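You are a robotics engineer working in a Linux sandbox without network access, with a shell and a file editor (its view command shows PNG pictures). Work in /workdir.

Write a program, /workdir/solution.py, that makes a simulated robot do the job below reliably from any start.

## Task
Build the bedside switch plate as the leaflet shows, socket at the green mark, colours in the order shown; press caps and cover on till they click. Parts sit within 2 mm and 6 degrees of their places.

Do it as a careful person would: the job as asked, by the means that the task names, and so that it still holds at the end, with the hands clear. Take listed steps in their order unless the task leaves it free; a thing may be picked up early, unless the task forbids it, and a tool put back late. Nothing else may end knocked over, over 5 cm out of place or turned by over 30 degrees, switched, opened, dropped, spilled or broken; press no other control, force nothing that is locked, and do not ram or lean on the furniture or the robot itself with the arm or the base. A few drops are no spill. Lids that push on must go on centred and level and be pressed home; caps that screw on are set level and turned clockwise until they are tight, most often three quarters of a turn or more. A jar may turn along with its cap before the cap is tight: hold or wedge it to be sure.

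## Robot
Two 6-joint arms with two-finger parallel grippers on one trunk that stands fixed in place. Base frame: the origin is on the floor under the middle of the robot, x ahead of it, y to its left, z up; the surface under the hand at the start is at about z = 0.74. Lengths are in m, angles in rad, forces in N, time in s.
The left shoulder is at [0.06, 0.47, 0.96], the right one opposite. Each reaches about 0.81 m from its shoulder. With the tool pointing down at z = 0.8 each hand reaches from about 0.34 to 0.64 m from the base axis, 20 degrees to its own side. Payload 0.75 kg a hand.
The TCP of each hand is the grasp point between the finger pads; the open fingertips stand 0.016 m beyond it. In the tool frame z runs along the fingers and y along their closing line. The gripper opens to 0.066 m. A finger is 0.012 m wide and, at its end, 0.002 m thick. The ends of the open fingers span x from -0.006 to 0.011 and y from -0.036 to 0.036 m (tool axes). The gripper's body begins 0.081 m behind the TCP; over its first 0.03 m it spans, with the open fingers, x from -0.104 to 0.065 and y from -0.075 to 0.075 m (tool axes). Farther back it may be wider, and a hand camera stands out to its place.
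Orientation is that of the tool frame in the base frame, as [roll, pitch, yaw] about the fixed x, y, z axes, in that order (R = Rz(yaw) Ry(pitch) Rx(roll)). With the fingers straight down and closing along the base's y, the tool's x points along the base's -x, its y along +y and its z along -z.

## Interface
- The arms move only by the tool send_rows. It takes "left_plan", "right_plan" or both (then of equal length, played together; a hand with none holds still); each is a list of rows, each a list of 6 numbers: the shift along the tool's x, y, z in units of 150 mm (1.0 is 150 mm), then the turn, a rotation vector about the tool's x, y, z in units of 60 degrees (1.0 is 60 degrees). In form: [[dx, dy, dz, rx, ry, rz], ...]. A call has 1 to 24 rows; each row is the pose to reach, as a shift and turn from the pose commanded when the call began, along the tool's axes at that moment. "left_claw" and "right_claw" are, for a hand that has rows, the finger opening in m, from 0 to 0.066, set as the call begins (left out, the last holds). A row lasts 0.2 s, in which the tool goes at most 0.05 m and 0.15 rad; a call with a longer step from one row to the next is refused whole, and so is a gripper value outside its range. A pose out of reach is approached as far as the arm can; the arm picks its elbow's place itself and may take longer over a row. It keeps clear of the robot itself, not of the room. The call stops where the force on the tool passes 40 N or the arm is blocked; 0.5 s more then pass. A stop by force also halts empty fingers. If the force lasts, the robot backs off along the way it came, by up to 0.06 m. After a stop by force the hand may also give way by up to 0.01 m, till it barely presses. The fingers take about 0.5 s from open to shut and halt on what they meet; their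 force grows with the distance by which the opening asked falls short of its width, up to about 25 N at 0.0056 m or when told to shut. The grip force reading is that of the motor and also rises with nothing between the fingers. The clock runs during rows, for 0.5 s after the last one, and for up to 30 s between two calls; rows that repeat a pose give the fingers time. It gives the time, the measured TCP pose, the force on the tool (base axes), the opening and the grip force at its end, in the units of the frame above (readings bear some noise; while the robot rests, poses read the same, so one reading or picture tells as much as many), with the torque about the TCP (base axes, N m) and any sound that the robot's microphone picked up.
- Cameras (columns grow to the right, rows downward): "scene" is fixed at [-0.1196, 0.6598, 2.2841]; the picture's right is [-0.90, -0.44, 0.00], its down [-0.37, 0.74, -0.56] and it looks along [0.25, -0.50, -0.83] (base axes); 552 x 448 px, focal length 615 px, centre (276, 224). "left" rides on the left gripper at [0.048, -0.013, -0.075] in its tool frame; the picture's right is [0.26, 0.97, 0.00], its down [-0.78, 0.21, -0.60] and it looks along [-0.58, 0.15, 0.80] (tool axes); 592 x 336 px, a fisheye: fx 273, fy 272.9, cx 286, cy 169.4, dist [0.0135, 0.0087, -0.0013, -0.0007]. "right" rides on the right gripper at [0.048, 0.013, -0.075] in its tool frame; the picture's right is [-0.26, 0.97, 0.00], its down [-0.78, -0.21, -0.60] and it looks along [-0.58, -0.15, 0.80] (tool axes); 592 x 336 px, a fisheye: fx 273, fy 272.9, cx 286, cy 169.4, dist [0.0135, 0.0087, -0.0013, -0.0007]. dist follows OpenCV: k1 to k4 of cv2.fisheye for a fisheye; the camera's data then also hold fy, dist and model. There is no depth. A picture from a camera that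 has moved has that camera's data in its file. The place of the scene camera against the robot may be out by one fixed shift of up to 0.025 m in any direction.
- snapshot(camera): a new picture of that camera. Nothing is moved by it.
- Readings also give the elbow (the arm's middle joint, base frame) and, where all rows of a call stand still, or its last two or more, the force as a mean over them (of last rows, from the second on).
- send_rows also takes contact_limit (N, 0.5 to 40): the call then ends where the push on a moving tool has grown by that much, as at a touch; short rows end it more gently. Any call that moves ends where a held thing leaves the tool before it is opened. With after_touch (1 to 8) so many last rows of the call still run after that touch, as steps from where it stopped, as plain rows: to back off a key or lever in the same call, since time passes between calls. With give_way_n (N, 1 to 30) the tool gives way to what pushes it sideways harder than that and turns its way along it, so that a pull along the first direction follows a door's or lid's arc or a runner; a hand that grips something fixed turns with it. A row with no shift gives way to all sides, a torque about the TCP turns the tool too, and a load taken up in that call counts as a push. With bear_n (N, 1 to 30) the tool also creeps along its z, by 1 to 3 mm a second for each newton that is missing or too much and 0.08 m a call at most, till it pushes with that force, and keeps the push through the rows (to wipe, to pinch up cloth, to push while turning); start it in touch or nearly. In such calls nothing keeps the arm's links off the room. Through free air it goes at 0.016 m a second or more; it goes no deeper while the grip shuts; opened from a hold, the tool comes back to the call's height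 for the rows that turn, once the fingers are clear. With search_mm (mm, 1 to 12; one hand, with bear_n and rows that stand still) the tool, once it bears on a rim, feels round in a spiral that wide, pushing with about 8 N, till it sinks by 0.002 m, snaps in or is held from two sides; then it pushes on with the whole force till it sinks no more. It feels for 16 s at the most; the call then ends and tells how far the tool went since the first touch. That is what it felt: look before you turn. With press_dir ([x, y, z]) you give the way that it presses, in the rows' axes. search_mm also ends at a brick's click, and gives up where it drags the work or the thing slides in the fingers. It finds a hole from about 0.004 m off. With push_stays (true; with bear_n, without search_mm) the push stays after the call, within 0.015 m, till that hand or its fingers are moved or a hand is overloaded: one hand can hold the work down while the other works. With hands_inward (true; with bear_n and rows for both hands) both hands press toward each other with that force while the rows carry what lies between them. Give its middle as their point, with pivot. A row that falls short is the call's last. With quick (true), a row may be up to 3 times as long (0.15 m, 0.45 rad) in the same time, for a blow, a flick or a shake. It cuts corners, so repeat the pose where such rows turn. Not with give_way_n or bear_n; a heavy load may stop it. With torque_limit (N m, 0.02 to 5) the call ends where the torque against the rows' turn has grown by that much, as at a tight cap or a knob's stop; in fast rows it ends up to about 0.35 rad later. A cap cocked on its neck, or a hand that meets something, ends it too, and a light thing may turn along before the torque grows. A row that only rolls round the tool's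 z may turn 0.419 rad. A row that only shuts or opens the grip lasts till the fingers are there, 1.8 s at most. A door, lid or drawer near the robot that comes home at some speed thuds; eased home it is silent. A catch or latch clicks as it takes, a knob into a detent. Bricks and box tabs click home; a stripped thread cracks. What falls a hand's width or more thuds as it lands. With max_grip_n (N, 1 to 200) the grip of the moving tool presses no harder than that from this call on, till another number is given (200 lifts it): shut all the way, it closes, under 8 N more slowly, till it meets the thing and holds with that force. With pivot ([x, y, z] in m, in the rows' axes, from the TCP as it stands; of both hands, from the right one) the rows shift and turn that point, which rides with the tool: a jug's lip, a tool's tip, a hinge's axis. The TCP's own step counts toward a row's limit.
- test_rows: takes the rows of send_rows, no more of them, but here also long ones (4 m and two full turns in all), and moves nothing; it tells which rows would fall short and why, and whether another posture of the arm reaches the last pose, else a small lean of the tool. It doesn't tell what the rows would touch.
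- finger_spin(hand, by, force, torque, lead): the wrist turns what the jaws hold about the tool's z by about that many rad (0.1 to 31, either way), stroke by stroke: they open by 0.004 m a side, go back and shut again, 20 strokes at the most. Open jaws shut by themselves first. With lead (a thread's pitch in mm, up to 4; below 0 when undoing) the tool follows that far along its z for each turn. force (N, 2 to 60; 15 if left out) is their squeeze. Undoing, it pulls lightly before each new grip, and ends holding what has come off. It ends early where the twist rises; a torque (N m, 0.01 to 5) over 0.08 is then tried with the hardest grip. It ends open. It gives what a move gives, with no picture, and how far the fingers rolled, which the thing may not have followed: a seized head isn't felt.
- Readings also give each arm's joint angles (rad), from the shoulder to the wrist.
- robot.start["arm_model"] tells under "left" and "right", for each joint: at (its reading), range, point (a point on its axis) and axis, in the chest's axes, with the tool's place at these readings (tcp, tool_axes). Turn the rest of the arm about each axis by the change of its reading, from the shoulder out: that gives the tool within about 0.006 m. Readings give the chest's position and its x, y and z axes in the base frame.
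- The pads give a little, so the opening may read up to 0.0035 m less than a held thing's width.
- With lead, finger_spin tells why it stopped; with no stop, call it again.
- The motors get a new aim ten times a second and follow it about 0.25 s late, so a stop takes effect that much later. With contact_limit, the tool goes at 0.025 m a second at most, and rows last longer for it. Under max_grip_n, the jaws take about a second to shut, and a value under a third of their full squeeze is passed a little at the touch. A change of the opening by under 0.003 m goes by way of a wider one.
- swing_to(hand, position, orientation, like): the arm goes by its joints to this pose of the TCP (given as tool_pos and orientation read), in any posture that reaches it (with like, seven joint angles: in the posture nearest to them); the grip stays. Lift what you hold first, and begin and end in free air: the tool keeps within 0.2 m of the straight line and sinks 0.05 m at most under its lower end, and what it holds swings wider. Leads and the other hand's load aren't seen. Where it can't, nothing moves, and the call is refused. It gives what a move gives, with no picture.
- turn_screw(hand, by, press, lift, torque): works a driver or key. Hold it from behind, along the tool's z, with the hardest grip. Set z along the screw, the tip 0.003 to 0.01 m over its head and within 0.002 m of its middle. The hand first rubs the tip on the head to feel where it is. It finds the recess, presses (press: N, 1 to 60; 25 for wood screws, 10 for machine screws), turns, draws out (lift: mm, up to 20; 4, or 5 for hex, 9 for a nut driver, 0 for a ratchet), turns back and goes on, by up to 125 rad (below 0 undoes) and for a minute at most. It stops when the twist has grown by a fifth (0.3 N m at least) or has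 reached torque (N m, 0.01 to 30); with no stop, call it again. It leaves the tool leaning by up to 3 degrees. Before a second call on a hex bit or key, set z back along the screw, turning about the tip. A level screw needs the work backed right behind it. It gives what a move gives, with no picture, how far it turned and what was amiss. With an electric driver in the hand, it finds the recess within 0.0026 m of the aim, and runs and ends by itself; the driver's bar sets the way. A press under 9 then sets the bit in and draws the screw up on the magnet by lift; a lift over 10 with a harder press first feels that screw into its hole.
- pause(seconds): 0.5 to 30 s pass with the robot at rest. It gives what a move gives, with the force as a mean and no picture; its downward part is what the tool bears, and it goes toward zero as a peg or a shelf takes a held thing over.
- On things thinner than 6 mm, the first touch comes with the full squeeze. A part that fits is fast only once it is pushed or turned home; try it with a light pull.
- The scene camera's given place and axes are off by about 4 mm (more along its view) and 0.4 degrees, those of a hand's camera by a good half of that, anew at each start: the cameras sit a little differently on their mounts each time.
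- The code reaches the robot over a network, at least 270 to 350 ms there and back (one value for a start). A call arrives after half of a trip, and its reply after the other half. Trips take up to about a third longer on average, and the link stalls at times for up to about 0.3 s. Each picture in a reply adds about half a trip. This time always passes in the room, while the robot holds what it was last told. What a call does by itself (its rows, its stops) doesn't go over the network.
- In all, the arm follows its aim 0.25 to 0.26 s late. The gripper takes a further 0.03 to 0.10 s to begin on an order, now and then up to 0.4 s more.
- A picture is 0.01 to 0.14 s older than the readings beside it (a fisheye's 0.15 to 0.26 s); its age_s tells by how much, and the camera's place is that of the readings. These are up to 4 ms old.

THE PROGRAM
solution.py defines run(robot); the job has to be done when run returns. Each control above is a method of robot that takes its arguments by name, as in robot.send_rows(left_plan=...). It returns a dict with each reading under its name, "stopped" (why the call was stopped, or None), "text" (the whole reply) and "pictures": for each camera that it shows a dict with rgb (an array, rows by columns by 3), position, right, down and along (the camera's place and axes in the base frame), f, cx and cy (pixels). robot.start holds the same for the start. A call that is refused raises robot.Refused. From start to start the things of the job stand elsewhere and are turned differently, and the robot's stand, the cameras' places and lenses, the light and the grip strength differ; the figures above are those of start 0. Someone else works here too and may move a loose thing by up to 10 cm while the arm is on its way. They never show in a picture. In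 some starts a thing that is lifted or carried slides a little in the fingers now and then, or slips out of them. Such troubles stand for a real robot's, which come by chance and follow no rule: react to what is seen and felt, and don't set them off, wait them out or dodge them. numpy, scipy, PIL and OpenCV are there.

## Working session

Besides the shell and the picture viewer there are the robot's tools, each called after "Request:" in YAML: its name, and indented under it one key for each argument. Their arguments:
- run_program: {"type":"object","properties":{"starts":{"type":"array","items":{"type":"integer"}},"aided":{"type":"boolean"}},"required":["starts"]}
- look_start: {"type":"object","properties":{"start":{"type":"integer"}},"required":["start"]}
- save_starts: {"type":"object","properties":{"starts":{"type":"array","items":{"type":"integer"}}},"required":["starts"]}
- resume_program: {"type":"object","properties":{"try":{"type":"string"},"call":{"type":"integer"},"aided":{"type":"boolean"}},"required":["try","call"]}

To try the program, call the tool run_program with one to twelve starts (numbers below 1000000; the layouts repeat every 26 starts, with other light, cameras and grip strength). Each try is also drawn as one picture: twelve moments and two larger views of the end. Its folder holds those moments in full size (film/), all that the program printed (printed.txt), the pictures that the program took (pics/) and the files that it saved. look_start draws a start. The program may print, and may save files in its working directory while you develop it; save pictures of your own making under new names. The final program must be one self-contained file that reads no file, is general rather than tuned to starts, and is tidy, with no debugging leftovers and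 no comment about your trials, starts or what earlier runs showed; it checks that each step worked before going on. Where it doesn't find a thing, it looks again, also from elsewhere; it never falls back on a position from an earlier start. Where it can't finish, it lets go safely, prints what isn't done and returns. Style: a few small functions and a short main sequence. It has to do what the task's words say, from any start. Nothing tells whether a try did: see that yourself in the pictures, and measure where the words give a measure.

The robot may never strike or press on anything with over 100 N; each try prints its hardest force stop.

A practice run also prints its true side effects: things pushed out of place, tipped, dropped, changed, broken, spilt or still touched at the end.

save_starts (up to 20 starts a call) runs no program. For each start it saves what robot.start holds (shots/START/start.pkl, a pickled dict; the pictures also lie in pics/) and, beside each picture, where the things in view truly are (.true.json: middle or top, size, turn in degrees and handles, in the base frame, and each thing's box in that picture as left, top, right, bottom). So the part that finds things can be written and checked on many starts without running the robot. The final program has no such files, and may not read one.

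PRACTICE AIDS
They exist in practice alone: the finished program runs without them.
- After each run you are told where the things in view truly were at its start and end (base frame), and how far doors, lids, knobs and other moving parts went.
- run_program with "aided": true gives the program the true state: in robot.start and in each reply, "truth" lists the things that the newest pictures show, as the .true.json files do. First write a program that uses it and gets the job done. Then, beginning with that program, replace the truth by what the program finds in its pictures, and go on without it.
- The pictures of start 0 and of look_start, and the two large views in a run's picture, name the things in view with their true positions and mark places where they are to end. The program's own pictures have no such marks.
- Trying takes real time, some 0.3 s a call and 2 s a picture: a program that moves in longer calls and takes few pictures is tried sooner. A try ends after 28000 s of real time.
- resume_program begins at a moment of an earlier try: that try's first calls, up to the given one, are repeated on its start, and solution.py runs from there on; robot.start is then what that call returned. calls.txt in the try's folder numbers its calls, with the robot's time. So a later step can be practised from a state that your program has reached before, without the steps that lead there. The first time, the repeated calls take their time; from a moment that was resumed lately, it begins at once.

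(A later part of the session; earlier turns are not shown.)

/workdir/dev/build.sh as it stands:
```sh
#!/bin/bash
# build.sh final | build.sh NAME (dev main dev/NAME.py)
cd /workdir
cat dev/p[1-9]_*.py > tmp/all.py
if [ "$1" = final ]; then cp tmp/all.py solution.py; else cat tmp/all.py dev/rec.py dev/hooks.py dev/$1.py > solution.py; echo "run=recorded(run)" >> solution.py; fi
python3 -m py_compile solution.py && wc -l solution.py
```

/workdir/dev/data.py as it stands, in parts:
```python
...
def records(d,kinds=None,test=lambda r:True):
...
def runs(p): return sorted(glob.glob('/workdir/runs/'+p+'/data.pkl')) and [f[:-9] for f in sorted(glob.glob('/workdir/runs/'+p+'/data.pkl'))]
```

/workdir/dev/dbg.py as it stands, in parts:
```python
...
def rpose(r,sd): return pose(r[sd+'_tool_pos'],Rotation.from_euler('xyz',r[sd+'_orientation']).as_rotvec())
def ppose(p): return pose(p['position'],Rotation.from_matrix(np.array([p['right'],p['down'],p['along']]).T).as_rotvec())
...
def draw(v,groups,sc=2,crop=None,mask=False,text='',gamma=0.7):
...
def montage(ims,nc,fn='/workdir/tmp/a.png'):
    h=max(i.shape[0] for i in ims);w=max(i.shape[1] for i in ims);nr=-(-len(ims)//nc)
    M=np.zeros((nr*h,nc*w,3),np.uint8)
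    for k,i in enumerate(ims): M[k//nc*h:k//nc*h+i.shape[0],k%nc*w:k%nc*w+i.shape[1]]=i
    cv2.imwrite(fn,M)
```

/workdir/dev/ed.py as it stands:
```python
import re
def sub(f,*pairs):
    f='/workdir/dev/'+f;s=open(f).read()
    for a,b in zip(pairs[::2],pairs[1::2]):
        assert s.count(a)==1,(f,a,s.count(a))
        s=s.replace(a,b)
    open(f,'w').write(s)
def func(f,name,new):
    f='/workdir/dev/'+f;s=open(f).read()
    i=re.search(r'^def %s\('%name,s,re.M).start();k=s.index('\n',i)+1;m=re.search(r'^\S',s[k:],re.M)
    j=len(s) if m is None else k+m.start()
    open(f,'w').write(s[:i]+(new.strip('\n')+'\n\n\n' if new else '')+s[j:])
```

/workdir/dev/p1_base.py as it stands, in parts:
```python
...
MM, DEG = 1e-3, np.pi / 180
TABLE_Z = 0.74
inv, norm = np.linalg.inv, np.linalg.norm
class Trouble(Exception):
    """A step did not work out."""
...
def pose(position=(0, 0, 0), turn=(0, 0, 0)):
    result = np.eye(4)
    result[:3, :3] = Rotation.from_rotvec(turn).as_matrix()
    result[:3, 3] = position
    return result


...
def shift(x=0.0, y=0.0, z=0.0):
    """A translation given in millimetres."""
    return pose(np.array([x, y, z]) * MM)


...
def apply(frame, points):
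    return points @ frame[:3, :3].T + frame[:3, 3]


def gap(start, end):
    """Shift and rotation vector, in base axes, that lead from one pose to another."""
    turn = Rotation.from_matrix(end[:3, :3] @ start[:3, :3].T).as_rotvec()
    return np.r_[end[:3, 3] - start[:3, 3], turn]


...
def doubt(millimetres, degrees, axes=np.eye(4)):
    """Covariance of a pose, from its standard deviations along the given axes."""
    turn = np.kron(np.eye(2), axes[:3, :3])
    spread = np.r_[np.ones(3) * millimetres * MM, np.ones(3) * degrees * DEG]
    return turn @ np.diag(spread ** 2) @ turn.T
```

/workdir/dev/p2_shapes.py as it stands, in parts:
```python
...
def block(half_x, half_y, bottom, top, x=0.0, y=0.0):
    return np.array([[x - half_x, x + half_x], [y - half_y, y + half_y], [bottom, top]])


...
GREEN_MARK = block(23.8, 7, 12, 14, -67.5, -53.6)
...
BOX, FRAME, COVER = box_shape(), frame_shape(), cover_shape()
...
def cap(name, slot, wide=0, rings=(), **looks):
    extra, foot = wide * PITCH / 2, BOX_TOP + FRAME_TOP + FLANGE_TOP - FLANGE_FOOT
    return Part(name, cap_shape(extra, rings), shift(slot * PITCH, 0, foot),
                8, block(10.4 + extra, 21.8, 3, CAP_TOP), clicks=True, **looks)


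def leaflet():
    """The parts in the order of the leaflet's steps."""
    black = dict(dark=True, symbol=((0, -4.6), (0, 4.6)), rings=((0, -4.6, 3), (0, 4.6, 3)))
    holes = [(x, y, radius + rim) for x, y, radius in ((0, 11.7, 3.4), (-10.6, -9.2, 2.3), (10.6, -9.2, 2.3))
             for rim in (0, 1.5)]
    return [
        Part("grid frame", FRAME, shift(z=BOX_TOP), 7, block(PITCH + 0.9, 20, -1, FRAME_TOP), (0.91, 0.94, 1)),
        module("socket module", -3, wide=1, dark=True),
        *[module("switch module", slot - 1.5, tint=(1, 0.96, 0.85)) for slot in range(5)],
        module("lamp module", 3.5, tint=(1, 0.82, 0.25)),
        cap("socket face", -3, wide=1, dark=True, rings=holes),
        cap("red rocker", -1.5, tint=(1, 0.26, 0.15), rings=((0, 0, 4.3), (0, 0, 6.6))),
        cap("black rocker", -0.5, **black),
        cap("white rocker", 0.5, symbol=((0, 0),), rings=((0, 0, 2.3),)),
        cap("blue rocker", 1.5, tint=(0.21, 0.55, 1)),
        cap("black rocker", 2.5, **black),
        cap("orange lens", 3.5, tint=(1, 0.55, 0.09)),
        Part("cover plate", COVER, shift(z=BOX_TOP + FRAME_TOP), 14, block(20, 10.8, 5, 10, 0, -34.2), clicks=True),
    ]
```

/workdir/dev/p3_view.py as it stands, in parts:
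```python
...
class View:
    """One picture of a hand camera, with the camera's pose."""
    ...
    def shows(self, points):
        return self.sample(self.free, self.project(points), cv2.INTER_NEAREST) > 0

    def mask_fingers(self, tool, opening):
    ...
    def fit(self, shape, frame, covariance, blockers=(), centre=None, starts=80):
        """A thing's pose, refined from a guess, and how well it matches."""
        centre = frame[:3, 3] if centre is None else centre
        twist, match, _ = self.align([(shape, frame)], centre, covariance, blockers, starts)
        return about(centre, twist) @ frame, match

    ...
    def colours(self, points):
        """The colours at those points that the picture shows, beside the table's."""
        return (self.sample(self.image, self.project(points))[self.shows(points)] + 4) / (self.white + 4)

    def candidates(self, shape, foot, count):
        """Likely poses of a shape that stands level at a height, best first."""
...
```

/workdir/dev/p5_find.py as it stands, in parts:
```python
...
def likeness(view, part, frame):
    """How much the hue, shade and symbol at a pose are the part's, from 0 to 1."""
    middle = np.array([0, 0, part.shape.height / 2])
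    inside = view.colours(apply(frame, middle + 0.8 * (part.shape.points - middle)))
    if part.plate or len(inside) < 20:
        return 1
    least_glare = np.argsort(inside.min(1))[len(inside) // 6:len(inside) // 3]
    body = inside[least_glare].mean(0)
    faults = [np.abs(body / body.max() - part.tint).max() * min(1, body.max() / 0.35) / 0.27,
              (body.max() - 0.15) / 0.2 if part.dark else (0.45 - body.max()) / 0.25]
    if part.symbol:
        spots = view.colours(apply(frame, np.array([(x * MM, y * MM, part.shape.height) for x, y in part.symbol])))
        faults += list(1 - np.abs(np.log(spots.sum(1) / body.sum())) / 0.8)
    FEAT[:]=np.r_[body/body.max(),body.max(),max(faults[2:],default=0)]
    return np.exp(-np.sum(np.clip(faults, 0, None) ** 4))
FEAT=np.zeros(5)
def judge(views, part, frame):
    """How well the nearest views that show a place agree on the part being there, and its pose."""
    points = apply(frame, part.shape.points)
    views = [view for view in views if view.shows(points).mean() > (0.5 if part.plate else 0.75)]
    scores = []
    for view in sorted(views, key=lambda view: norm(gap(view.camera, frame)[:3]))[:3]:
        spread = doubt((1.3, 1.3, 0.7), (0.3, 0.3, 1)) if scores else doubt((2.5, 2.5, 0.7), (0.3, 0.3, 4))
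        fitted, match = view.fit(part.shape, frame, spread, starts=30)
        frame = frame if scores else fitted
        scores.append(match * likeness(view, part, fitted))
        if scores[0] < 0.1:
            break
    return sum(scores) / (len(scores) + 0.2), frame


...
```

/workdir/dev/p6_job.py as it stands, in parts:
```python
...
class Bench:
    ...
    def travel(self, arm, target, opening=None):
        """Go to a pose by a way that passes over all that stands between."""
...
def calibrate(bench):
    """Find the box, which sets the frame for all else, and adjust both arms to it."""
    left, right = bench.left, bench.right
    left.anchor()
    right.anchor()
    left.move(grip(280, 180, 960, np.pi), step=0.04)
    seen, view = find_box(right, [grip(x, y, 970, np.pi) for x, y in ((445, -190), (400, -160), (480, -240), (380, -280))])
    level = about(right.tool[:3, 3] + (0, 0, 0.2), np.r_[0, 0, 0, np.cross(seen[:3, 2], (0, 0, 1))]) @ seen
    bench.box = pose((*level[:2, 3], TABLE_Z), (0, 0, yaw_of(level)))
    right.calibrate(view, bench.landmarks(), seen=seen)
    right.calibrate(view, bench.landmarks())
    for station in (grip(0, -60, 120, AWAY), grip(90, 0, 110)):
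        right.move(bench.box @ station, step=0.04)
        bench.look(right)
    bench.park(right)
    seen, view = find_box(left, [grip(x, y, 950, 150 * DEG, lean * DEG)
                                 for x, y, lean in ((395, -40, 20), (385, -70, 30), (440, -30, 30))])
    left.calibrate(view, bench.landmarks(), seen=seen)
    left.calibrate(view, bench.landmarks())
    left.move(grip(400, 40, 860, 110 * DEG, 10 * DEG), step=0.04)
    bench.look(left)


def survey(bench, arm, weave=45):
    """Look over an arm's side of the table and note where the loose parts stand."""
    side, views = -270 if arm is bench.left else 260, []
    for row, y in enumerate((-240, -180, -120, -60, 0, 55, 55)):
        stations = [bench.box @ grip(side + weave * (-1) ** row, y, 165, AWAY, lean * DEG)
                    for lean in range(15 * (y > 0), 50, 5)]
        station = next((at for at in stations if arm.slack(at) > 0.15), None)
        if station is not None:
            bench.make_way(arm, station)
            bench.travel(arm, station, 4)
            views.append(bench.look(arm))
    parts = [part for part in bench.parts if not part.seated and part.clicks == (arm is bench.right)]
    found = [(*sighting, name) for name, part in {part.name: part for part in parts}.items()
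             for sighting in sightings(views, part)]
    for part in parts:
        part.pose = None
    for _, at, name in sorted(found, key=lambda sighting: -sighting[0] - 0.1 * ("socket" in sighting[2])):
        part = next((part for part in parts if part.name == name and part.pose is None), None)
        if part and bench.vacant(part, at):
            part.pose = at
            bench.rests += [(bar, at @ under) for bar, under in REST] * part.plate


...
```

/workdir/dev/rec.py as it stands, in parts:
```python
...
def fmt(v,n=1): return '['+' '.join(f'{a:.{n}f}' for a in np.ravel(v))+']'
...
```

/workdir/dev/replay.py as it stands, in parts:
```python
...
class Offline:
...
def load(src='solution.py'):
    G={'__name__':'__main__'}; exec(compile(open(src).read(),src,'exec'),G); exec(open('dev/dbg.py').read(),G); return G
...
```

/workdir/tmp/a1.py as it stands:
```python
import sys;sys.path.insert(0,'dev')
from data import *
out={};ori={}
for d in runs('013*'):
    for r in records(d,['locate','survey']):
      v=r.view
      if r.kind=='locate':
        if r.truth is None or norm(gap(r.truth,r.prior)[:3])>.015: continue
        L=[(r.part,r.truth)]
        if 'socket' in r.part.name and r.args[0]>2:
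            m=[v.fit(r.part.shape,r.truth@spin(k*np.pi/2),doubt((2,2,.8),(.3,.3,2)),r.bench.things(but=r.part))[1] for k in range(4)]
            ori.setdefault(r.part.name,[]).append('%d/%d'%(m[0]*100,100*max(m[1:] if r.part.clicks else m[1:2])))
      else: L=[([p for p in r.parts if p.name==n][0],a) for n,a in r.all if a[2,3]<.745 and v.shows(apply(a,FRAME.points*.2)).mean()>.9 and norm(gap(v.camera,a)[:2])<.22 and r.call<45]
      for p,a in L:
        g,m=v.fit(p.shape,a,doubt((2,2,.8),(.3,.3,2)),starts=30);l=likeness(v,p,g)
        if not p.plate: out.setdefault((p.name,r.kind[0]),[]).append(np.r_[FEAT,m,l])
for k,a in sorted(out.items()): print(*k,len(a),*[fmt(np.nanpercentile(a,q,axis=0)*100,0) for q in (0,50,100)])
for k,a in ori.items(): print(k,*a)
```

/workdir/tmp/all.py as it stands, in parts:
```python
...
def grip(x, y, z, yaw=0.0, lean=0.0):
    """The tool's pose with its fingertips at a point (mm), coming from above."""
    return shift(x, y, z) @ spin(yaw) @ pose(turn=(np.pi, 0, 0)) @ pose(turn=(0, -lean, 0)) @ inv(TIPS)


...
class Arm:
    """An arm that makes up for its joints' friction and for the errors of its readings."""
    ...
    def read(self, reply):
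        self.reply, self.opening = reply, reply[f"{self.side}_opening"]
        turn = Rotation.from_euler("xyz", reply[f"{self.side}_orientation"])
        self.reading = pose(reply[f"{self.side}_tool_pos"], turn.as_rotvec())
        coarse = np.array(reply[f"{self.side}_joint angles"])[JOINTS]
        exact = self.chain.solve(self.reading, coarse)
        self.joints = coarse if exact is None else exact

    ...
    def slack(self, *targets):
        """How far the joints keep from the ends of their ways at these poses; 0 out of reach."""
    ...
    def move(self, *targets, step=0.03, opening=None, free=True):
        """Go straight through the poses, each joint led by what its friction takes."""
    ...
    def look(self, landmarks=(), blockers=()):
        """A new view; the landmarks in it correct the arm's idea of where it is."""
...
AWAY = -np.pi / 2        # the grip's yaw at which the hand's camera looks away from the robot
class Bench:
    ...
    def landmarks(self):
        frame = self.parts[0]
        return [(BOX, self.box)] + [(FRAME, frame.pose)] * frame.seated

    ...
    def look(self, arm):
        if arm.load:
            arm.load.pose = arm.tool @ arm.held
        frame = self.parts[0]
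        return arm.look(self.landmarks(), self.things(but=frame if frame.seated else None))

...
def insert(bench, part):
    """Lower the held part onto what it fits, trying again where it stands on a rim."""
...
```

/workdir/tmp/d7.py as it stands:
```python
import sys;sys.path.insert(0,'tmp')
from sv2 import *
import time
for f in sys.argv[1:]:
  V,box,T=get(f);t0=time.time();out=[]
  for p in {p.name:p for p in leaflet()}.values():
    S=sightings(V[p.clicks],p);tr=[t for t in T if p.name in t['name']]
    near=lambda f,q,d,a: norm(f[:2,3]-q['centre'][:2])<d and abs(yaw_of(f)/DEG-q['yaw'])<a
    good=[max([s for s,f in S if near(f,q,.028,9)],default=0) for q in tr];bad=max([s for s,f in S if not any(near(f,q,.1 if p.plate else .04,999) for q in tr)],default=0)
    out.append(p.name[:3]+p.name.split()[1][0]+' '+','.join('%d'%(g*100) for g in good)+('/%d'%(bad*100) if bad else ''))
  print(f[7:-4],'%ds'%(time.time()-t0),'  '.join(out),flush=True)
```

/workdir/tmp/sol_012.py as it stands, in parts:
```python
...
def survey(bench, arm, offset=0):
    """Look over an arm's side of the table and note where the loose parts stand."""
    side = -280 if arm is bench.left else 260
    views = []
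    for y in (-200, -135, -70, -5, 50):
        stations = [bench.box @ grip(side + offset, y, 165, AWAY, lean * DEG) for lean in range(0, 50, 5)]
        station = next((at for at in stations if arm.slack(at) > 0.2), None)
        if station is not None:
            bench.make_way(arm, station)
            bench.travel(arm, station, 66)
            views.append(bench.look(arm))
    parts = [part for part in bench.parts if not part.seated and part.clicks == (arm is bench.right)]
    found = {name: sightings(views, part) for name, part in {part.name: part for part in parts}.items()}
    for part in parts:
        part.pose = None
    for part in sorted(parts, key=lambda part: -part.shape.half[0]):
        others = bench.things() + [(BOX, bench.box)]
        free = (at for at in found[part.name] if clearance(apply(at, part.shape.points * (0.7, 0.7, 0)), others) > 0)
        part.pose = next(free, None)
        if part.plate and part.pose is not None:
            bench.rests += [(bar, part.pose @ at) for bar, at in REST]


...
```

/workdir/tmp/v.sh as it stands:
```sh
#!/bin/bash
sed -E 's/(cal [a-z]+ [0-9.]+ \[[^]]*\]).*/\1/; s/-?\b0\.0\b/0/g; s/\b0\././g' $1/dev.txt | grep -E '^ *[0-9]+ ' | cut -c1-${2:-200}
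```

```bash
cd /workdir; cat > tmp/e.py <<'EOF'
import sys;sys.path.insert(0,'dev')
from ed import *
func('p5_find.py','find_box','''
def box_in(view):
    """The pose that fits the back box with its green mark best, and how well."""
    best = None, 0
    for seen in view.candidates(BOX, TABLE_Z, 4):
        for wide in (14, 5):
            fits = [view.fit(BOX, seen @ shift(x, y), doubt(0.7 * wide, 3), starts=150)
                    for x in (-wide, 0, wide) for y in (-wide, 0, wide)]
            seen, match = max(fits, key=lambda fit: fit[1] * (fit[0][2, 2] > np.cos(9 * DEG)))
        marks = view.colours(apply(seen, GREEN_MARK.mean(1)[None] * MM))
        if match > best[1] and any(green > 1.05 * max(red, blue) for red, green, blue in marks):
            best = seen, match
    return best


def find_box(arm, stations):
    """Where the arm sees the back box, and the view."""
    for station in stations:
        arm.move(station, step=0.04, opening=66)
        view = arm.look()
        seen, match = box_in(view)
        if match > 0.65:
            return seen, view
    raise Trouble(f"the {arm.side} hand does not see the back box")
''')
EOF
python3 tmp/e.py; dev/build.sh m3
cat > tmp/b2.py <<'EOF'
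import sys;sys.path.insert(0,'dev')
from data import *
import time
for d in [x for p in sys.argv[1:] for x in runs(p)]:
    o=[]
    seen=set()
    for r in records(d,['look']):
        if r.side in seen: continue
        seen.add(r.side);t=time.time()
        b,m=box_in(r.view)
        o.append(f'{r.side[0]} {m:.2f} '+('' if b is None else fmt(b[:3,3]*1e3,0)+' %.1f'%np.degrees(np.arccos(b[2,2])))+' %.0fs'%(time.time()-t))
        if len(seen)==2: break
    print(d[-11:],*o,flush=True)
EOF
(python3 tmp/b2.py '013_start[0-5]*' & python3 tmp/b2.py '013_start[6-9]' ; wait)
```

```text
1100 solution.py
/013_start6 r 0.82 [496 -193 737] 2.9 3s l 0.78 [491 -188 734] 0.7 3s
/013_start1 r 0.89 [486 -199 736] 0.9 3s l 0.88 [494 -210 754] 3.4 3s
/013_start7 r 0.85 [482 -184 736] 1.6 3s l 0.79 [487 -186 731] 1.1 3s
013_start10 r 0.86 [489 -196 737] 1.1 3s l 0.80 [490 -179 728] 3.5 3s
/013_start8 r 0.79 [498 -182 737] 3.4 3s l 0.78 [498 -187 735] 1.2 3s
/013_start2 r 0.81 [499 -193 737] 3.5 3s l 0.77 [496 -175 726] 2.9 3s
/013_start4 r 0.87 [486 -195 736] 1.3 3s l 0.82 [483 -188 733] 1.1 3s
/013_start9 r 0.81 [488 -199 735] 1.9 3s l 0.84 [482 -185 730] 1.7 3s
/013_start5 r 0.83 [476 -192 735] 2.1 3s l 0.83 [487 -187 735] 1.1 3s
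```

```bash
cd /workdir; ls runs/013_start0 runs/013_start0/pics | head -30; cat runs/013_start0/printed.txt | head; cat dev/dbg.py
```

```text
runs/013_start0:
calls.txt
dev.txt
film
film.png
log.pkl
pics
printed.txt
solution.py

runs/013_start0/pics:
000_left.json
000_left.png
000_right.json
000_right.png
000_scene.json
000_scene.png
006_right.json
006_right.png
EXC Trouble("out of the right arm's reach")
np.set_printoptions(precision=2, suppress=True, linewidth=220)
U=np.r_[[1e3]*3,[57.3]*3]
def rpose(r,sd): return pose(r[sd+'_tool_pos'],Rotation.from_euler('xyz',r[sd+'_orientation']).as_rotvec())
def ppose(p): return pose(p['position'],Rotation.from_matrix(np.array([p['right'],p['down'],p['along']]).T).as_rotvec())
def fmt(v,n=1): return '['+' '.join(f'{a:.{n}f}' for a in np.ravel(v))+']'
def draw(v,groups,sc=2,crop=None,mask=False,text='',gamma=0.7):
    im=cv2.resize(v.image[:,:,::-1],None,fx=sc,fy=sc,interpolation=cv2.INTER_CUBIC).clip(0,255)
    im=((im/255.)**gamma*255).astype(np.uint8)
    if mask:
        m=cv2.resize(v.free,im.shape[1::-1])<.5;im[m,0]=np.minimum(im[m,0].astype(int)+70,255)
    for g,c in zip(groups,[(0,0,255),(0,255,0),(255,255,0),(255,0,255)]*20):
        P,_=v.visible(*g)
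        for u in (v.project(P)+.5)*sc-.5: cv2.circle(im,(int(round(u[0])),int(round(u[1]))),1 if sc>=1.5 else 0,c,-1)
    im=im[::-1,::-1]
    if crop: im=im[int(crop[1]*sc):int(crop[3]*sc),int(crop[0]*sc):int(crop[2]*sc)]
    im=im.copy();cv2.putText(im,text,(4,14),0,.45,(0,255,255))
    return im
def montage(ims,nc,fn='/workdir/tmp/a.png'):
    h=max(i.shape[0] for i in ims);w=max(i.shape[1] for i in ims);nr=-(-len(ims)//nc)
    M=np.zeros((nr*h,nc*w,3),np.uint8)
    for k,i in enumerate(ims): M[k//nc*h:k//nc*h+i.shape[0],k%nc*w:k%nc*w+i.shape[1]]=i
    cv2.imwrite(fn,M)
```

```bash
cd /workdir; cat > tmp/t9.py <<'EOF'
import sys;sys.path.insert(0,'dev')
from replay import *
G=load();globals().update(G)
S=pickle.load(open('shots/0/start.pkl','rb'));M=inv(rpose(S,'right'))@ppose(S['pictures']['right'])
ims=[]
for d in sorted(glob.glob('runs/'+sys.argv[1])):
    f=sorted(glob.glob(d+'/pics/*right.png'))[1];p=json.load(open(f[:-3]+'json'));p['rgb']=cv2.imread(f)[:,:,::-1]
    v=View(p,ppose(p));v.mask_fingers(v.camera@inv(M),.066)
    b,m=box_in(v)
    print(d[5:],'%.2f'%m,'' if b is None else fmt(b[:3,3]*1e3,0)+' %.1f'%np.degrees(np.arccos(b[2,2])))
EOF
(python3 tmp/t9.py '013_start0'; python3 tmp/t9.py '009*';python3 tmp/t9.py '01[012]*') & python3 tmp/t9.py '008*'; wait
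```

```text
013_start0 0.00 
009_start10 0.85 [486 -196 737] 1.1
009_start11 0.85 [496 -183 736] 2.7
009_start12 0.78 [551 -196 737] 4.0
009_start14 0.00 
009_start16 0.86 [490 -203 740] 3.3
008_start0 0.85 [474 -188 736] 2.8
008_start1 0.86 [484 -198 738] 0.9
008_start2 0.81 [498 -191 742] 3.7
008_start3 0.79 [541 -192 739] 2.0
008_start4 0.86 [487 -194 735] 1.3
008_start5 0.83 [477 -192 738] 1.9
008_start6 0.82 [497 -194 735] 2.9
008_start7 0.84 [484 -185 734] 1.4
008_start8 0.81 [501 -184 735] 3.5
008_start9 0.81 [491 -201 734] 1.9
010_start1 0.88 [484 -198 738] 0.9
010_start2 0.80 [498 -191 742] 3.7
011_start0 0.00 
011_start3 0.76 [542 -192 739] 2.1
012_start0 0.00 
012_start14 0.00 
012_start3 0.77 [542 -192 739] 2.1
012_start9 0.81 [491 -201 734] 1.9
```

```bash
cd /workdir; cat > tmp/t10.py <<'EOF'
import sys;sys.path.insert(0,'dev')
from replay import *
G=load();globals().update(G)
S=pickle.load(open('shots/0/start.pkl','rb'));M=inv(rpose(S,'right'))@ppose(S['pictures']['right'])
ims=[]
for d in ['runs/013_start0','runs/012_start14']:
    f=sorted(glob.glob(d+'/pics/*right.png'))[1];p=json.load(open(f[:-3]+'json'));p['rgb']=cv2.imread(f)[:,:,::-1]
    v=View(p,ppose(p));v.mask_fingers(v.camera@inv(M),.066)
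    g=[]
    for seen in v.candidates(BOX, TABLE_Z, 4):
        s0=seen
        for wide in (14, 5):
            fits = [v.fit(BOX, seen @ shift(x, y), doubt(0.7 * wide, 3), starts=150)
                    for x in (-wide, 0, wide) for y in (-wide, 0, wide)]
            seen, match = max(fits, key=lambda fit: fit[1] * (fit[0][2, 2] > np.cos(9 * DEG)))
        marks = v.colours(apply(seen, GREEN_MARK.mean(1)[None] * MM))
        print(fmt(gap(np.eye(4),s0)*U,0),fmt(gap(np.eye(4),seen)*U,0),match,marks,v.white);g.append(([(BOX,seen)],[]))
    ims.append(draw(v,g[:1],1.3))
montage(ims,2)
EOF
python3 tmp/t10.py
```

```text
[473 -189 740 -0 -0 -91] [473 -188 735 -1 3 -92] 0.8575428434638547 [] [213.73 204.58 185.59]
[470 -207 740 -0 -0 -91] [473 -188 735 -1 3 -92] 0.858431781414105 [] [213.73 204.58 185.59]
[542 -189 740 -0 -0 -94] [546 -189 743 4 9 -89] 0.5761943336779118 [[0.9  0.95 1.01]] [213.73 204.58 185.59]
[623 -312 740 -0 -0 -94] [650 -332 736 -4 -0 -98] 0.5095838638011215 [[0.88 0.88 0.87]] [213.73 204.58 185.59]
[472 -181 740 -0 -0 -94] [474 -179 734 1 5 -91] 0.8298283587292804 [] [177.85 169.25 154.44]
[469 -199 740 -0 -0 -91] [474 -179 734 1 5 -91] 0.8290068025017814 [] [177.85 169.25 154.44]
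[469 -265 740 -0 -0 -91] [472 -233 729 2 6 -91] 0.5183888212984871 [[0.75 0.66 0.5 ]] [177.85 169.25 154.44]
[460 -487 740 -0 -0 -177] [429 -459 764 4 -0 180] 0.32150150627153334 [[0.07 0.06 0.03]] [177.85 169.25 154.44]
```

View /workdir/tmp/a.png

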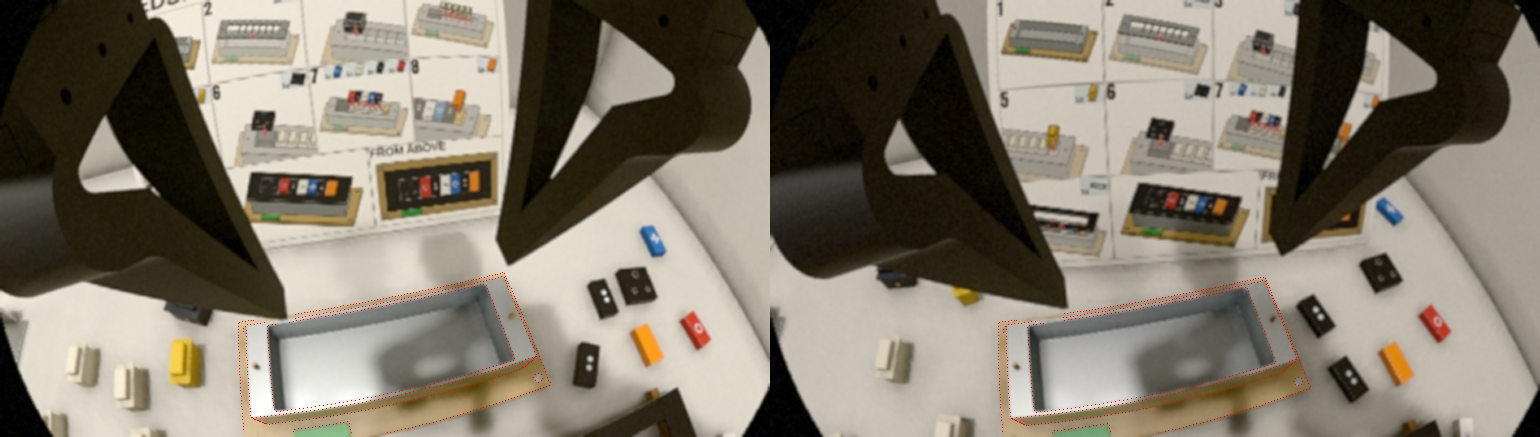

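```bash
cd /workdir; for s in 012_start3 013_start7 013_start9; do echo == $s; tmp/v.sh runs/$s 150 | awk '/PICK cover/{f=1} f' | grep -v ' cal ' | tail -n 22; done; grep -c pop runs/01[23]*/dev.txt
```

```text
== 012_start3
 467 move r [294.6 -317.7 773.5] miss [1.1 .1 .3 .3 -.1 -.1] F [1 1 6] o31.0
 469 move r [295.5 -317.8 785.7] miss [3.7 2.5 1.5 .3 -.5 .1] F [-2 -1 -12] o20.9
 470 track .83 [.3 .6 .6 -.3 .2 .1]
 471 move r [493.3 -184.4 851.0] miss [-1.4 -1.0 -5.7 -.1 .5 -.4] F [-18 -12 -1] o20.9
 472 track .81 [-.5 -.2 .1 .3 -.1 0]
 473 move r [493.5 -185.0 841.1] miss [-.4 -1.0 -2.7 -.4 .3 0] F [-6 -5 2] o20.9
 474 track .73 [1.0 -.3 -.3 -.2 .1 0]
 475 move r [493.8 -184.1 835.3] miss [.2 -.9 .7 -.2 .2 -.2] F [1 -0 3] o20.9
 476 track .74 [.2 -.2 -1.1 -.2 0 0]
 477 move r [493.9 -183.8 831.2] miss [.8 -.1 1.0 0 0 0] F [4 2 5] o20.9
 478 track .74 [-.3 0 1.8 0 -.3 -.3]
 479 move r [493.9 -184.4 825.4] miss [.6 .3 2.5 .1 .1 .2] F [9 7 10] o20.9
 480 track .75 [.7 .1 -.2 -.5 .4 .3]
 481 move r [493.7 -183.4 821.3] miss [.7 -.9 4.1 .3 -.2 -.1] F [4 2 11] o20.9
 482 track .81 [0 -.1 -.4 .1 0 0]
 483 TEXT ['heard: pop']
 484 move r [491.6 -183.2 857.3] miss [-.8 -.5 -5.9 -.6 .7 .1] F [-2 -1 -8] o25.8
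 486 move r [528.2 -185.7 836.6] miss [-.2 1.3 1.1 .1 -.1 0] F [-22 -13 -0] o61.8
 487 TEXT ['heard: snap']
 487 move r [528.2 -185.7 814.6] miss [-.1 .2 10.1 .3 -.4 .1] F [-4 -1 17] o62.6
 488 move r [528.2 -185.7 858.6] miss [-.8 -.8 -5.1 -.3 .6 0] F [-1 -1 -8] o61.8
 490 move r [445.0 -186.1 836.5] miss [.9 -.2 4.0 .4 -.3 .1] F [13 11 -4] o61.8
== 013_start7
 466 track .79 [-.4 -.1 .1 -.1 -.1 0]
 467 move r [451.0 -193.5 845.0] miss [-.8 -.2 -.7 -.3 .2 .1] F [2 2 4] o20.9
 468 track .76 [.4 -.2 .7 .1 -.6 -.1]
 469 move r [451.2 -193.4 836.4] miss [0 -.7 -.6 -.1 .2 -.1] F [0 1 4] o20.9
 470 track .79 [1.4 .2 -.7 -.7 .8 0]
 471 move r [450.8 -191.7 828.6] miss [-.6 .3 -.8 -.2 -.3 -.2] F [1 -1 3] o20.9
 472 TEXT ['heard: pop']
 473 move r [447.9 -190.3 858.5] miss [-1.2 -.8 -7.1 -.4 .5 -.1] F [0 -0 -7] o27.0
 474 move r [485.0 -194.2 841.6] miss [.7 .1 .9 0 -.1 -.2] F [-14 -8 0] o61.8
 475 TEXT ['heard: snap']
 475 move r [485.0 -194.2 814.6] miss [.7 0 9.5 .3 -.5 .3] F [5 2 20] o62.9
 476 move r [485.0 -194.2 843.6] miss [-1.3 -.7 -4.3 -.2 .5 -.7] F [1 -0 -7] o61.8
 477 move r [486.2 -124.2 841.6] miss [-1.5 -.7 -.9 -.3 -.1 -.1] F [-16 -14 1] o61.8
 478 move r [486.2 -124.2 814.6] miss [.1 -.1 9.0 .1 -.2 -.1] F [-8 -4 16] o60.9
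 479 move r [486.2 -124.2 809.6] miss [.3 -.1 13.9 .2 -.3 -.1] F [0 -0 25] o60.9
 480 move r [486.2 -124.2 843.6] miss [.1 .8 -2.0 .2 0 .3] F [4 4 -6] o61.8
 481 move r [483.7 -264.1 841.6] miss [1.6 -1.2 -.2 -.1 -.2 .3] F [14 8 -4] o61.8
 482 move r [483.7 -264.1 814.6] miss [-.1 -.5 9.5 -.1 -.3 -.6] F [-1 -2 22] o60.6
 483 move r [483.7 -264.1 809.6] miss [1.3 -.2 14.6 .4 -.8 -.4] F [-5 -3 27] o63.2
 484 move r [483.7 -264.1 843.6] miss [.3 0 1.6 .2 -.2 -.1] F [-0 -0 -8] o61.8
 486 check_seated .67 [.4 .1 -.1 .5 .1 -.8]
 487 move r [372.6 -402.6 876.6] miss [.8 -1.0 4.9 0 -.7 .2] F [11 4 -3] o65.8
== 013_start9
 445 move r [450.4 -183.1 857.0] miss [-2.9 -.7 -4.0 -.7 .4 -.3] F [-12 -10 -1] o21.0
 446 track .76 [-.8 .2 .3 .2 -.1 -.2]
 447 move r [450.3 -184.0 844.8] miss [-.7 -1.4 -1.9 -.2 .4 -.4] F [-0 -0 3] o21.0
 448 track .73 [-.2 -.4 .3 -.3 -.5 -.2]
 449 move r [450.6 -184.5 836.4] miss [0 .1 -.4 -.2 .2 .1] F [1 1 4] o21.0
 450 track .71 [.1 0 .1 -.1 0 -.1]
 451 move r [450.5 -184.5 828.6] miss [.5 -.6 -.1 -.3 0 0] F [3 0 5] o21.0
 453 move r [451.2 -185.0 860.6] miss [-.8 -.7 -7.2 -.4 .4 .2] F [-0 0 -8] o26.9
 454 move r [483.8 -182.7 841.6] miss [.8 -.3 1.3 -.1 .1 .1] F [-14 -9 0] o61.9
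 455 move r [483.8 -182.7 814.6] miss [2.8 1.4 15.1 .5 -1.0 .2] F [6 2 23] o62.7
 456 move r [483.8 -182.7 809.6] miss [3.3 2.7 20.1 .9 -1.2 .3] F [-12 -9 24] o62.7
 457 move r [483.8 -182.7 843.6] miss [0 -.8 -5.2 -.4 .3 .1] F [0 0 -8] o61.9
 458 move r [483.2 -112.7 841.6] miss [0 -.5 -.9 -.2 .5 .3] F [-17 -15 -0] o61.9
 459 TEXT ['heard: snap']
 459 move r [483.2 -112.7 814.6] miss [1.6 1.2 9.2 .4 -.6 .1] F [11 7 16] o62.4
 460 move r [483.2 -112.7 843.6] miss [-1.7 -1.1 -7.0 -.3 .1 -.3] F [0 -1 -7] o61.9
 461 move r [484.3 -252.7 841.6] miss [.7 1.1 .6 .2 -.4 -.3] F [16 9 -5] o61.9
 462 move r [484.3 -252.7 814.6] miss [1.7 .1 9.6 .3 -.6 0] F [4 2 19] o62.7
 463 move r [484.3 -252.7 809.6] miss [1.9 .1 14.6 .4 -.7 .1] F [0 -1 23] o62.9
 464 move r [484.3 -252.7 843.6] miss [0 .6 .9 .2 -.4 .1] F [4 1 -8] o61.9
 466 check_seated .71 [-.6 .1 -.4 .1 -.1 -.1]
 467 move r [376.7 -393.8 876.6] miss [1.6 -.3 4.3 .1 -.6 .4] F [13 5 -3] o65.9
runs/012_start0/dev.txt:0
runs/012_start14/dev.txt:0
runs/012_start3/dev.txt:1
runs/012_start9/dev.txt:0
runs/013_start0/dev.txt:0
runs/013_start1/dev.txt:0
runs/013_start10/dev.txt:0
runs/013_start2/dev.txt:0
runs/013_start4/dev.txt:0
runs/013_start5/dev.txt:0
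runs/013_start6/dev.txt:0
runs/013_start7/dev.txt:1
runs/013_start8/dev.txt:0
runs/013_start9/dev.txt:0
```

```bash
cd /workdir; cat > tmp/e.py <<'EOF'
import sys;sys.path.insert(0,'dev')
from ed import *
sub('p5_find.py','''        marks = view.colours(apply(seen, GREEN_MARK.mean(1)[None] * MM))
''','''        marks = view.colours(apply(seen, np.linspace(*GREEN_MARK.T, 9) * MM))
''',
'''              (body.max() - 0.15) / 0.2 if part.dark else (0.45 - body.max()) / 0.25]''',
'''              (body.max() - 0.15) / 0.27 if part.dark else (0.3 - body.max()) / 0.17]''',
'sum(scores) / (len(scores) + 0.2)','sum(scores) / max(1.8, len(scores) + 0.2)')
sub('p2_shapes.py','(1, 0.96, 0.85)','(1, 0.94, 0.68)','(1, 0.82, 0.25)','(1, 0.77, 0.1)','(1, 0.26, 0.15)','(1, 0.2, 0.1)','(0.21, 0.55, 1)','(0.14, 0.51, 1)','(1, 0.55, 0.09)','(1, 0.51, 0.05)',
'cap("white rocker", 0.5, symbol','cap("white rocker", 0.5, tint=(1, 0.98, 0.88), symbol')
sub('p6_job.py','((445, -190), (400, -160)','((432, -190), (400, -160)','bench.travel(arm, station, 4)','bench.travel(arm, station, 66)')
EOF
python3 tmp/e.py; dev/build.sh m3; python3 tmp/a1.py & python3 tmp/d7.py tmp/sv_012_*.pkl; wait
```

```text
1100 solution.py
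black rocker l 28 [80 85 43 4 -256 61 94] [100 91 53 7 -178 69 98] [100 100 100 19 -134 76 100]
black rocker s 29 [79 93 58 11 -216 62 25] [98 99 92 19 -153 78 99] [100 100 100 44 -48 95 100]
blue rocker l 15 [8 47 100 27 0 68 99] [13 51 100 35 0 87 100] [23 54 100 78 0 92 100]
blue rocker s 19 [11 49 100 32 0 73 100] [14 51 100 52 0 87 100] [16 53 100 94 0 94 100]
lamp module l 32 [100 74 6 28 0 65 100] [100 76 7 40 0 74 100] [100 78 9 54 0 84 100]
lamp module s 13 [100 76 7 39 0 65 100] [100 78 11 57 0 77 100] [100 79 17 67 0 89 100]
orange lens l 18 [100 49 4 50 0 85 100] [100 51 5 57 0 88 100] [100 52 6 78 0 93 100]
orange lens s 17 [100 50 4 61 0 68 100] [100 52 6 101 0 85 100] [100 54 8 132 0 96 100]
red rocker l 21 [100 14 6 35 0 47 96] [100 19 9 42 0 65 100] [100 30 22 83 0 70 100]
red rocker s 15 [100 19 9 44 0 58 100] [100 22 11 63 0 77 100] [100 24 15 89 0 86 100]
socket face l 16 [76 88 51 4 0 66 93] [100 97 70 5 0 73 100] [100 100 100 14 0 87 100]
socket face s 13 [72 90 47 6 0 67 90] [100 99 74 10 0 75 99] [100 100 100 17 0 82 100]
socket module l 38 [69 90 46 4 0 55 93] [96 100 68 5 0 67 100] [100 100 100 13 0 83 100]
socket module s 15 [84 93 59 5 0 60 97] [98 100 71 10 0 75 100] [100 100 100 19 0 90 100]
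switch module l 138 [100 89 38 14 0 49 50] [100 92 52 28 0 72 95] [100 100 80 54 0 83 100]
switch module s 79 [100 91 53 25 0 49 63] [100 96 83 59 0 71 90] [100 98 90 94 0 87 100]
white rocker l 14 [99 97 75 29 -226 81 50] [100 98 87 40 -151 86 100] [100 100 100 83 91 93 100]
white rocker s 16 [99 97 85 39 -268 69 96] [100 99 93 59 -134 84 100] [100 100 100 125 -46 94 100]
socket module 83/57 69/52 75/47 66/52 75/47 63/49 59/50 69/50 71/51 65/40 68/52 78/52 69/48 79/46 62/50 72/56 62/51 74/52 73/52
socket face 79/66 87/64 74/61 72/63 73/60 72/60 72/62 71/56
012_start0 24s grif 48/46  socm 64  swim 66,61,65,56,56/43  lamm 46  socf 69/38  redr 73  blar 77,49/49  whir 36/47  blur 74  oral 86  covp 76/37
012_start14 25s grif 46  socm 78/37  swim 57,37,47,53,40  lamm 75  socf 70/47  redr 68  blar 41,0  whir 40/38  blur 71  oral 84  covp 48/50
012_start3 25s grif 49/37  socm 81  swim 57,66,59,64,70/41  lamm 81  socf 55/45  redr 71  blar 67,73/49  whir 38/54  blur 81  oral 83/44  covp 48/64
012_start9 25s grif 48  socm 39  swim 38,63,64,57,68  lamm 46  socf 63/43  redr 73  blar 68,43/45  whir 39/41  blur 77  oral 71/43  covp 49/54
```

```bash
cd /workdir; cat > tmp/cov.py <<'EOF'
import sys;sys.path.insert(0,'dev')
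from replay import *
G=load();globals().update({k:v for k,v in G.items() if k!='__name__'})
def truths(s):
    T={}
    for f in glob.glob(f'shots/{s}/pics/*.true.json'):
        d=json.load(open(f));d=d if isinstance(d,list) else d.get('things',d)
        for t in d:
            if 'centre' in t: T[(t['name'],tuple(np.round(t['centre'],3)))]=t
    return list(T.values())
R=Offline.__new__(Offline);R.start=pickle.load(open(f'shots/0/start.pkl','rb'))
A={s:Arm(R,s) for s in('left','right')}
def views(sd,box,design):
    a=A[sd];p=R.start['pictures'][sd];M=inv(a.reading)@ppose(p);V=[]
    for x,y,l0 in design:
        st=[box@grip((-270 if sd=='left' else 260)+x,y,165,AWAY,l*DEG) for l in range(l0,50,5)]
        at=next((t for t in st if a.slack(t)>.15),None)
        if at is None: continue
        v=View(p,at@M);v.mask_fingers(at,.066);V.append(v)
    return V
D={'zig':[(45*(-1)**i,y,15*(y>0)) for i,y in enumerate((-240,-180,-120,-60,0,55,55))],
 'two5':[(x,y,15*(y>0)) for y in (-260,-180,-100,-20,55) for x in(-45,45)],
 'zig10':[(45*(-1)**i,y,15*(y>0)) for i,y in enumerate(range(-285,60,38))],
 'zig10b':[(50*(-1)**i,y,15*(y>0)-10*(y<-200)) for i,y in enumerate(range(-250,60,34))],
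 }
for name,design in D.items():
    cache={};out={}
    for s in range(20):
        T=truths(s);bx=[t['centre'][0]+.08 for t in T if t['name']=='blue dispenser pump head'];bx=round(bx[0],3) if bx else .485
        box=pose((bx,-.19,.74),(0,0,-np.pi/2))
        for p in {p.name:p for p in leaflet()}.values():
            sd='right' if p.clicks else 'left'
            if (sd,bx) not in cache: cache[sd,bx]=views(sd,box,design)
            for t in T:
                if p.name in t['name']:
                    f=pose((*t['centre'][:2],.74+.012*p.plate),(0,0,t['yaw']*DEG));pts=apply(f,p.shape.points)
                    n=sum(v.shows(pts).mean()>(.5 if p.plate else .75) and norm(gap(v.camera,f)[:3])<.36 for v in cache[sd,bx])
                    out.setdefault((sd,p.plate),[]).append(n)
                    if name=='zig': out.setdefault(('xy',sd,p.plate),[]).append(apply(inv(box),f[:3,3])[:2]*1e3)
    print(name,{k:len(v) for k,v in cache.items()})
    for k,v in out.items(): print('  ',k,np.bincount(v) if k[0]!='xy' else (np.min(v,0),np.max(v,0)))
EOF
python3 tmp/cov.py
```

```text
zig {('left', 0.485): 7, ('right', 0.485): 7}
   ('left', True) [ 0  6 13  1]
   ('xy', 'left', True) (array([-165., -203.]), array([-108., -128.]))
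   ('left', False) [ 0  5 56 53 26]
   ('xy', 'left', False) (array([-398., -185.]), array([-164.,  162.]))
   ('right', False) [ 0  5 35 61 39]
   ('xy', 'right', False) (array([ 164., -223.]), array([399., 173.]))
   ('right', True) [ 0  0 20]
   ('xy', 'right', True) (array([ 122., -183.]), array([ 163., -117.]))
two5 {('left', 0.485): 10, ('right', 0.485): 10}
   ('left', True) [ 0  0  2 10  8]
   ('left', False) [ 0  0 17 25 57 24 17]
   ('right', False) [ 0  0  8 19 57 35 21]
   ('right', True) [ 0  0  0  2 18]
zig10 {('left', 0.485): 10, ('right', 0.485): 10}
   ('left', True) [ 0  0  3 12  5]
   ('left', False) [ 0  1  8 24 52 37 18]
   ('right', False) [ 0  0  5 29 41 36 23  6]
   ('right', True) [ 0  0  0 17  2  1]
zig10b {('left', 0.485): 10, ('right', 0.485): 10}
   ('left', True) [ 0  0  6 13  1]
   ('left', False) [ 0  1  7 20 42 39 24  7]
   ('right', False) [ 0  0  4 22 41 28 29 12  4]
   ('right', True) [ 0  1  1 17  1]
```

```bash
cd /workdir; cat > tmp/e.py <<'EOF'
import sys;sys.path.insert(0,'dev')
from ed import *
sub('p5_find.py','if part.plate or len(inside) < 20:','if len(inside) < 20:')
sub('p2_shapes.py','block(20, 10.8, 5, 10, 0, -34.2), clicks=True),','block(20, 10.8, 5, 10, 0, -34.2),\n             dark=True, clicks=True),')
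EOF
python3 tmp/e.py; dev/build.sh m3
cat > tmp/a5.py <<'EOF'
import sys;sys.path.insert(0,'dev')
from data import *
out={}
for d in runs('013*'):
    for r in records(d,['locate','survey'],lambda r:r.part is None or r.part.plate):
      v=r.view
      for n,a in r.all:
        p=[p for p in r.parts if p.name==n][0]
        if not p.plate or a[2,3]>.76 or v.shows(apply(a,p.shape.points)).mean()<.4 or (r.part and r.part is not p): continue
        g,m=v.fit(p.shape,a,doubt((2,2,.8),(.3,.3,2)),starts=30);l=likeness(v,p,g)
        out.setdefault((p.name,r.kind[0]),[]).append(np.r_[FEAT,m,l])
for k,a in sorted(out.items()): print(*k,len(a),*[fmt(np.nanpercentile(a,q,axis=0)*100,0) for q in (0,50,100)])
EOF
python3 tmp/a5.py
```

```text
1101 solution.py
cover plate l 10 [83 84 47 5 0 71 96] [100 91 52 7 0 85 98] [100 100 74 8 0 87 100]
cover plate s 73 [80 92 64 7 0 80 44] [100 98 84 18 0 87 98] [100 100 100 41 0 91 100]
grid frame l 18 [100 72 22 10 0 69 2] [100 78 32 13 0 88 15] [100 86 41 17 0 92 18]
grid frame s 18 [96 85 62 26 0 75 2] [100 94 79 45 0 80 78] [100 100 100 58 0 89 100]
```

```bash
cd /workdir; cat > tmp/a6.py <<'EOF'
import sys;sys.path.insert(0,'dev')
from data import *
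import re
out={}
for d in runs('013*'):
    for r in records(d,['check_seated']):
        p=r.part;seat=r.box@p.seat
        f,m=r.view.fit(p.shape,seat,doubt((1,1,2),1.5),[] if p.plate else r.bench.landmarks());e=gap(seat,f)*U
        out.setdefault(p.name,[]).append([m*100,norm(e[:2])*10,e[2]*10,norm(e[3:])*10])
for k,a in sorted(out.items()): print(k,len(a),*[fmt(np.nanpercentile(a,q,axis=0),0) for q in (0,50,100)])
H={}
for d in runs('013*'):
    L=open(d+'/dev.txt').read().split('\n');name=None;mv=[]
    for l in L:
        if ' PICK ' in l: name=' '.join(l.split()[2:4])
        if ' move r' in l: mv.append(float(re.findall(r'\[([-0-9. ]+)\]',l)[1].split()[2]))
        if 'check_seated' in l and ('module' in name or 'frame' in name): H.setdefault(name,[]).append(mv[-2]-5)
for k,a in H.items(): print(k,fmt(np.percentile(a,[0,10,50,90,100])))
EOF
python3 tmp/a6.py
```

```text
black rocker 14 [61 2 -9 1] [70 6 -4 12] [80 14 49 29]
blue rocker 6 [80 2 -7 8] [84 7 4 11] [94 10 10 17]
cover plate 5 [72 4 -4 2] [75 6 0 3] [77 12 9 10]
grid frame 9 [88 3 -4 4] [90 7 6 5] [93 13 19 6]
lamp module 8 [76 5 9 2] [81 9 10 7] [84 13 19 10]
orange lens 3 [69 4 4 22] [74 5 8 30] [81 7 9 34]
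red rocker 3 [59 2 9 7] [60 5 9 11] [62 9 39 25]
socket face 7 [71 3 -5 14] [72 5 1 18] [76 7 2 25]
socket module 8 [66 2 5 5] [76 4 8 7] [82 12 8 12]
switch module 40 [69 1 0 2] [77 6 11 7] [84 12 23 15]
white rocker 7 [81 3 3 8] [93 5 8 14] [94 7 10 20]
grid frame [-0.9 -0.9 0.5 1.1 2.1]
socket module [-0.6 -0.5 -0.1 1.3 3.1]
switch module [-1.1 -0.7 -0.1 0.7 1.3]
lamp module [-0.2 0.0 0.1 0.4 0.5]
```

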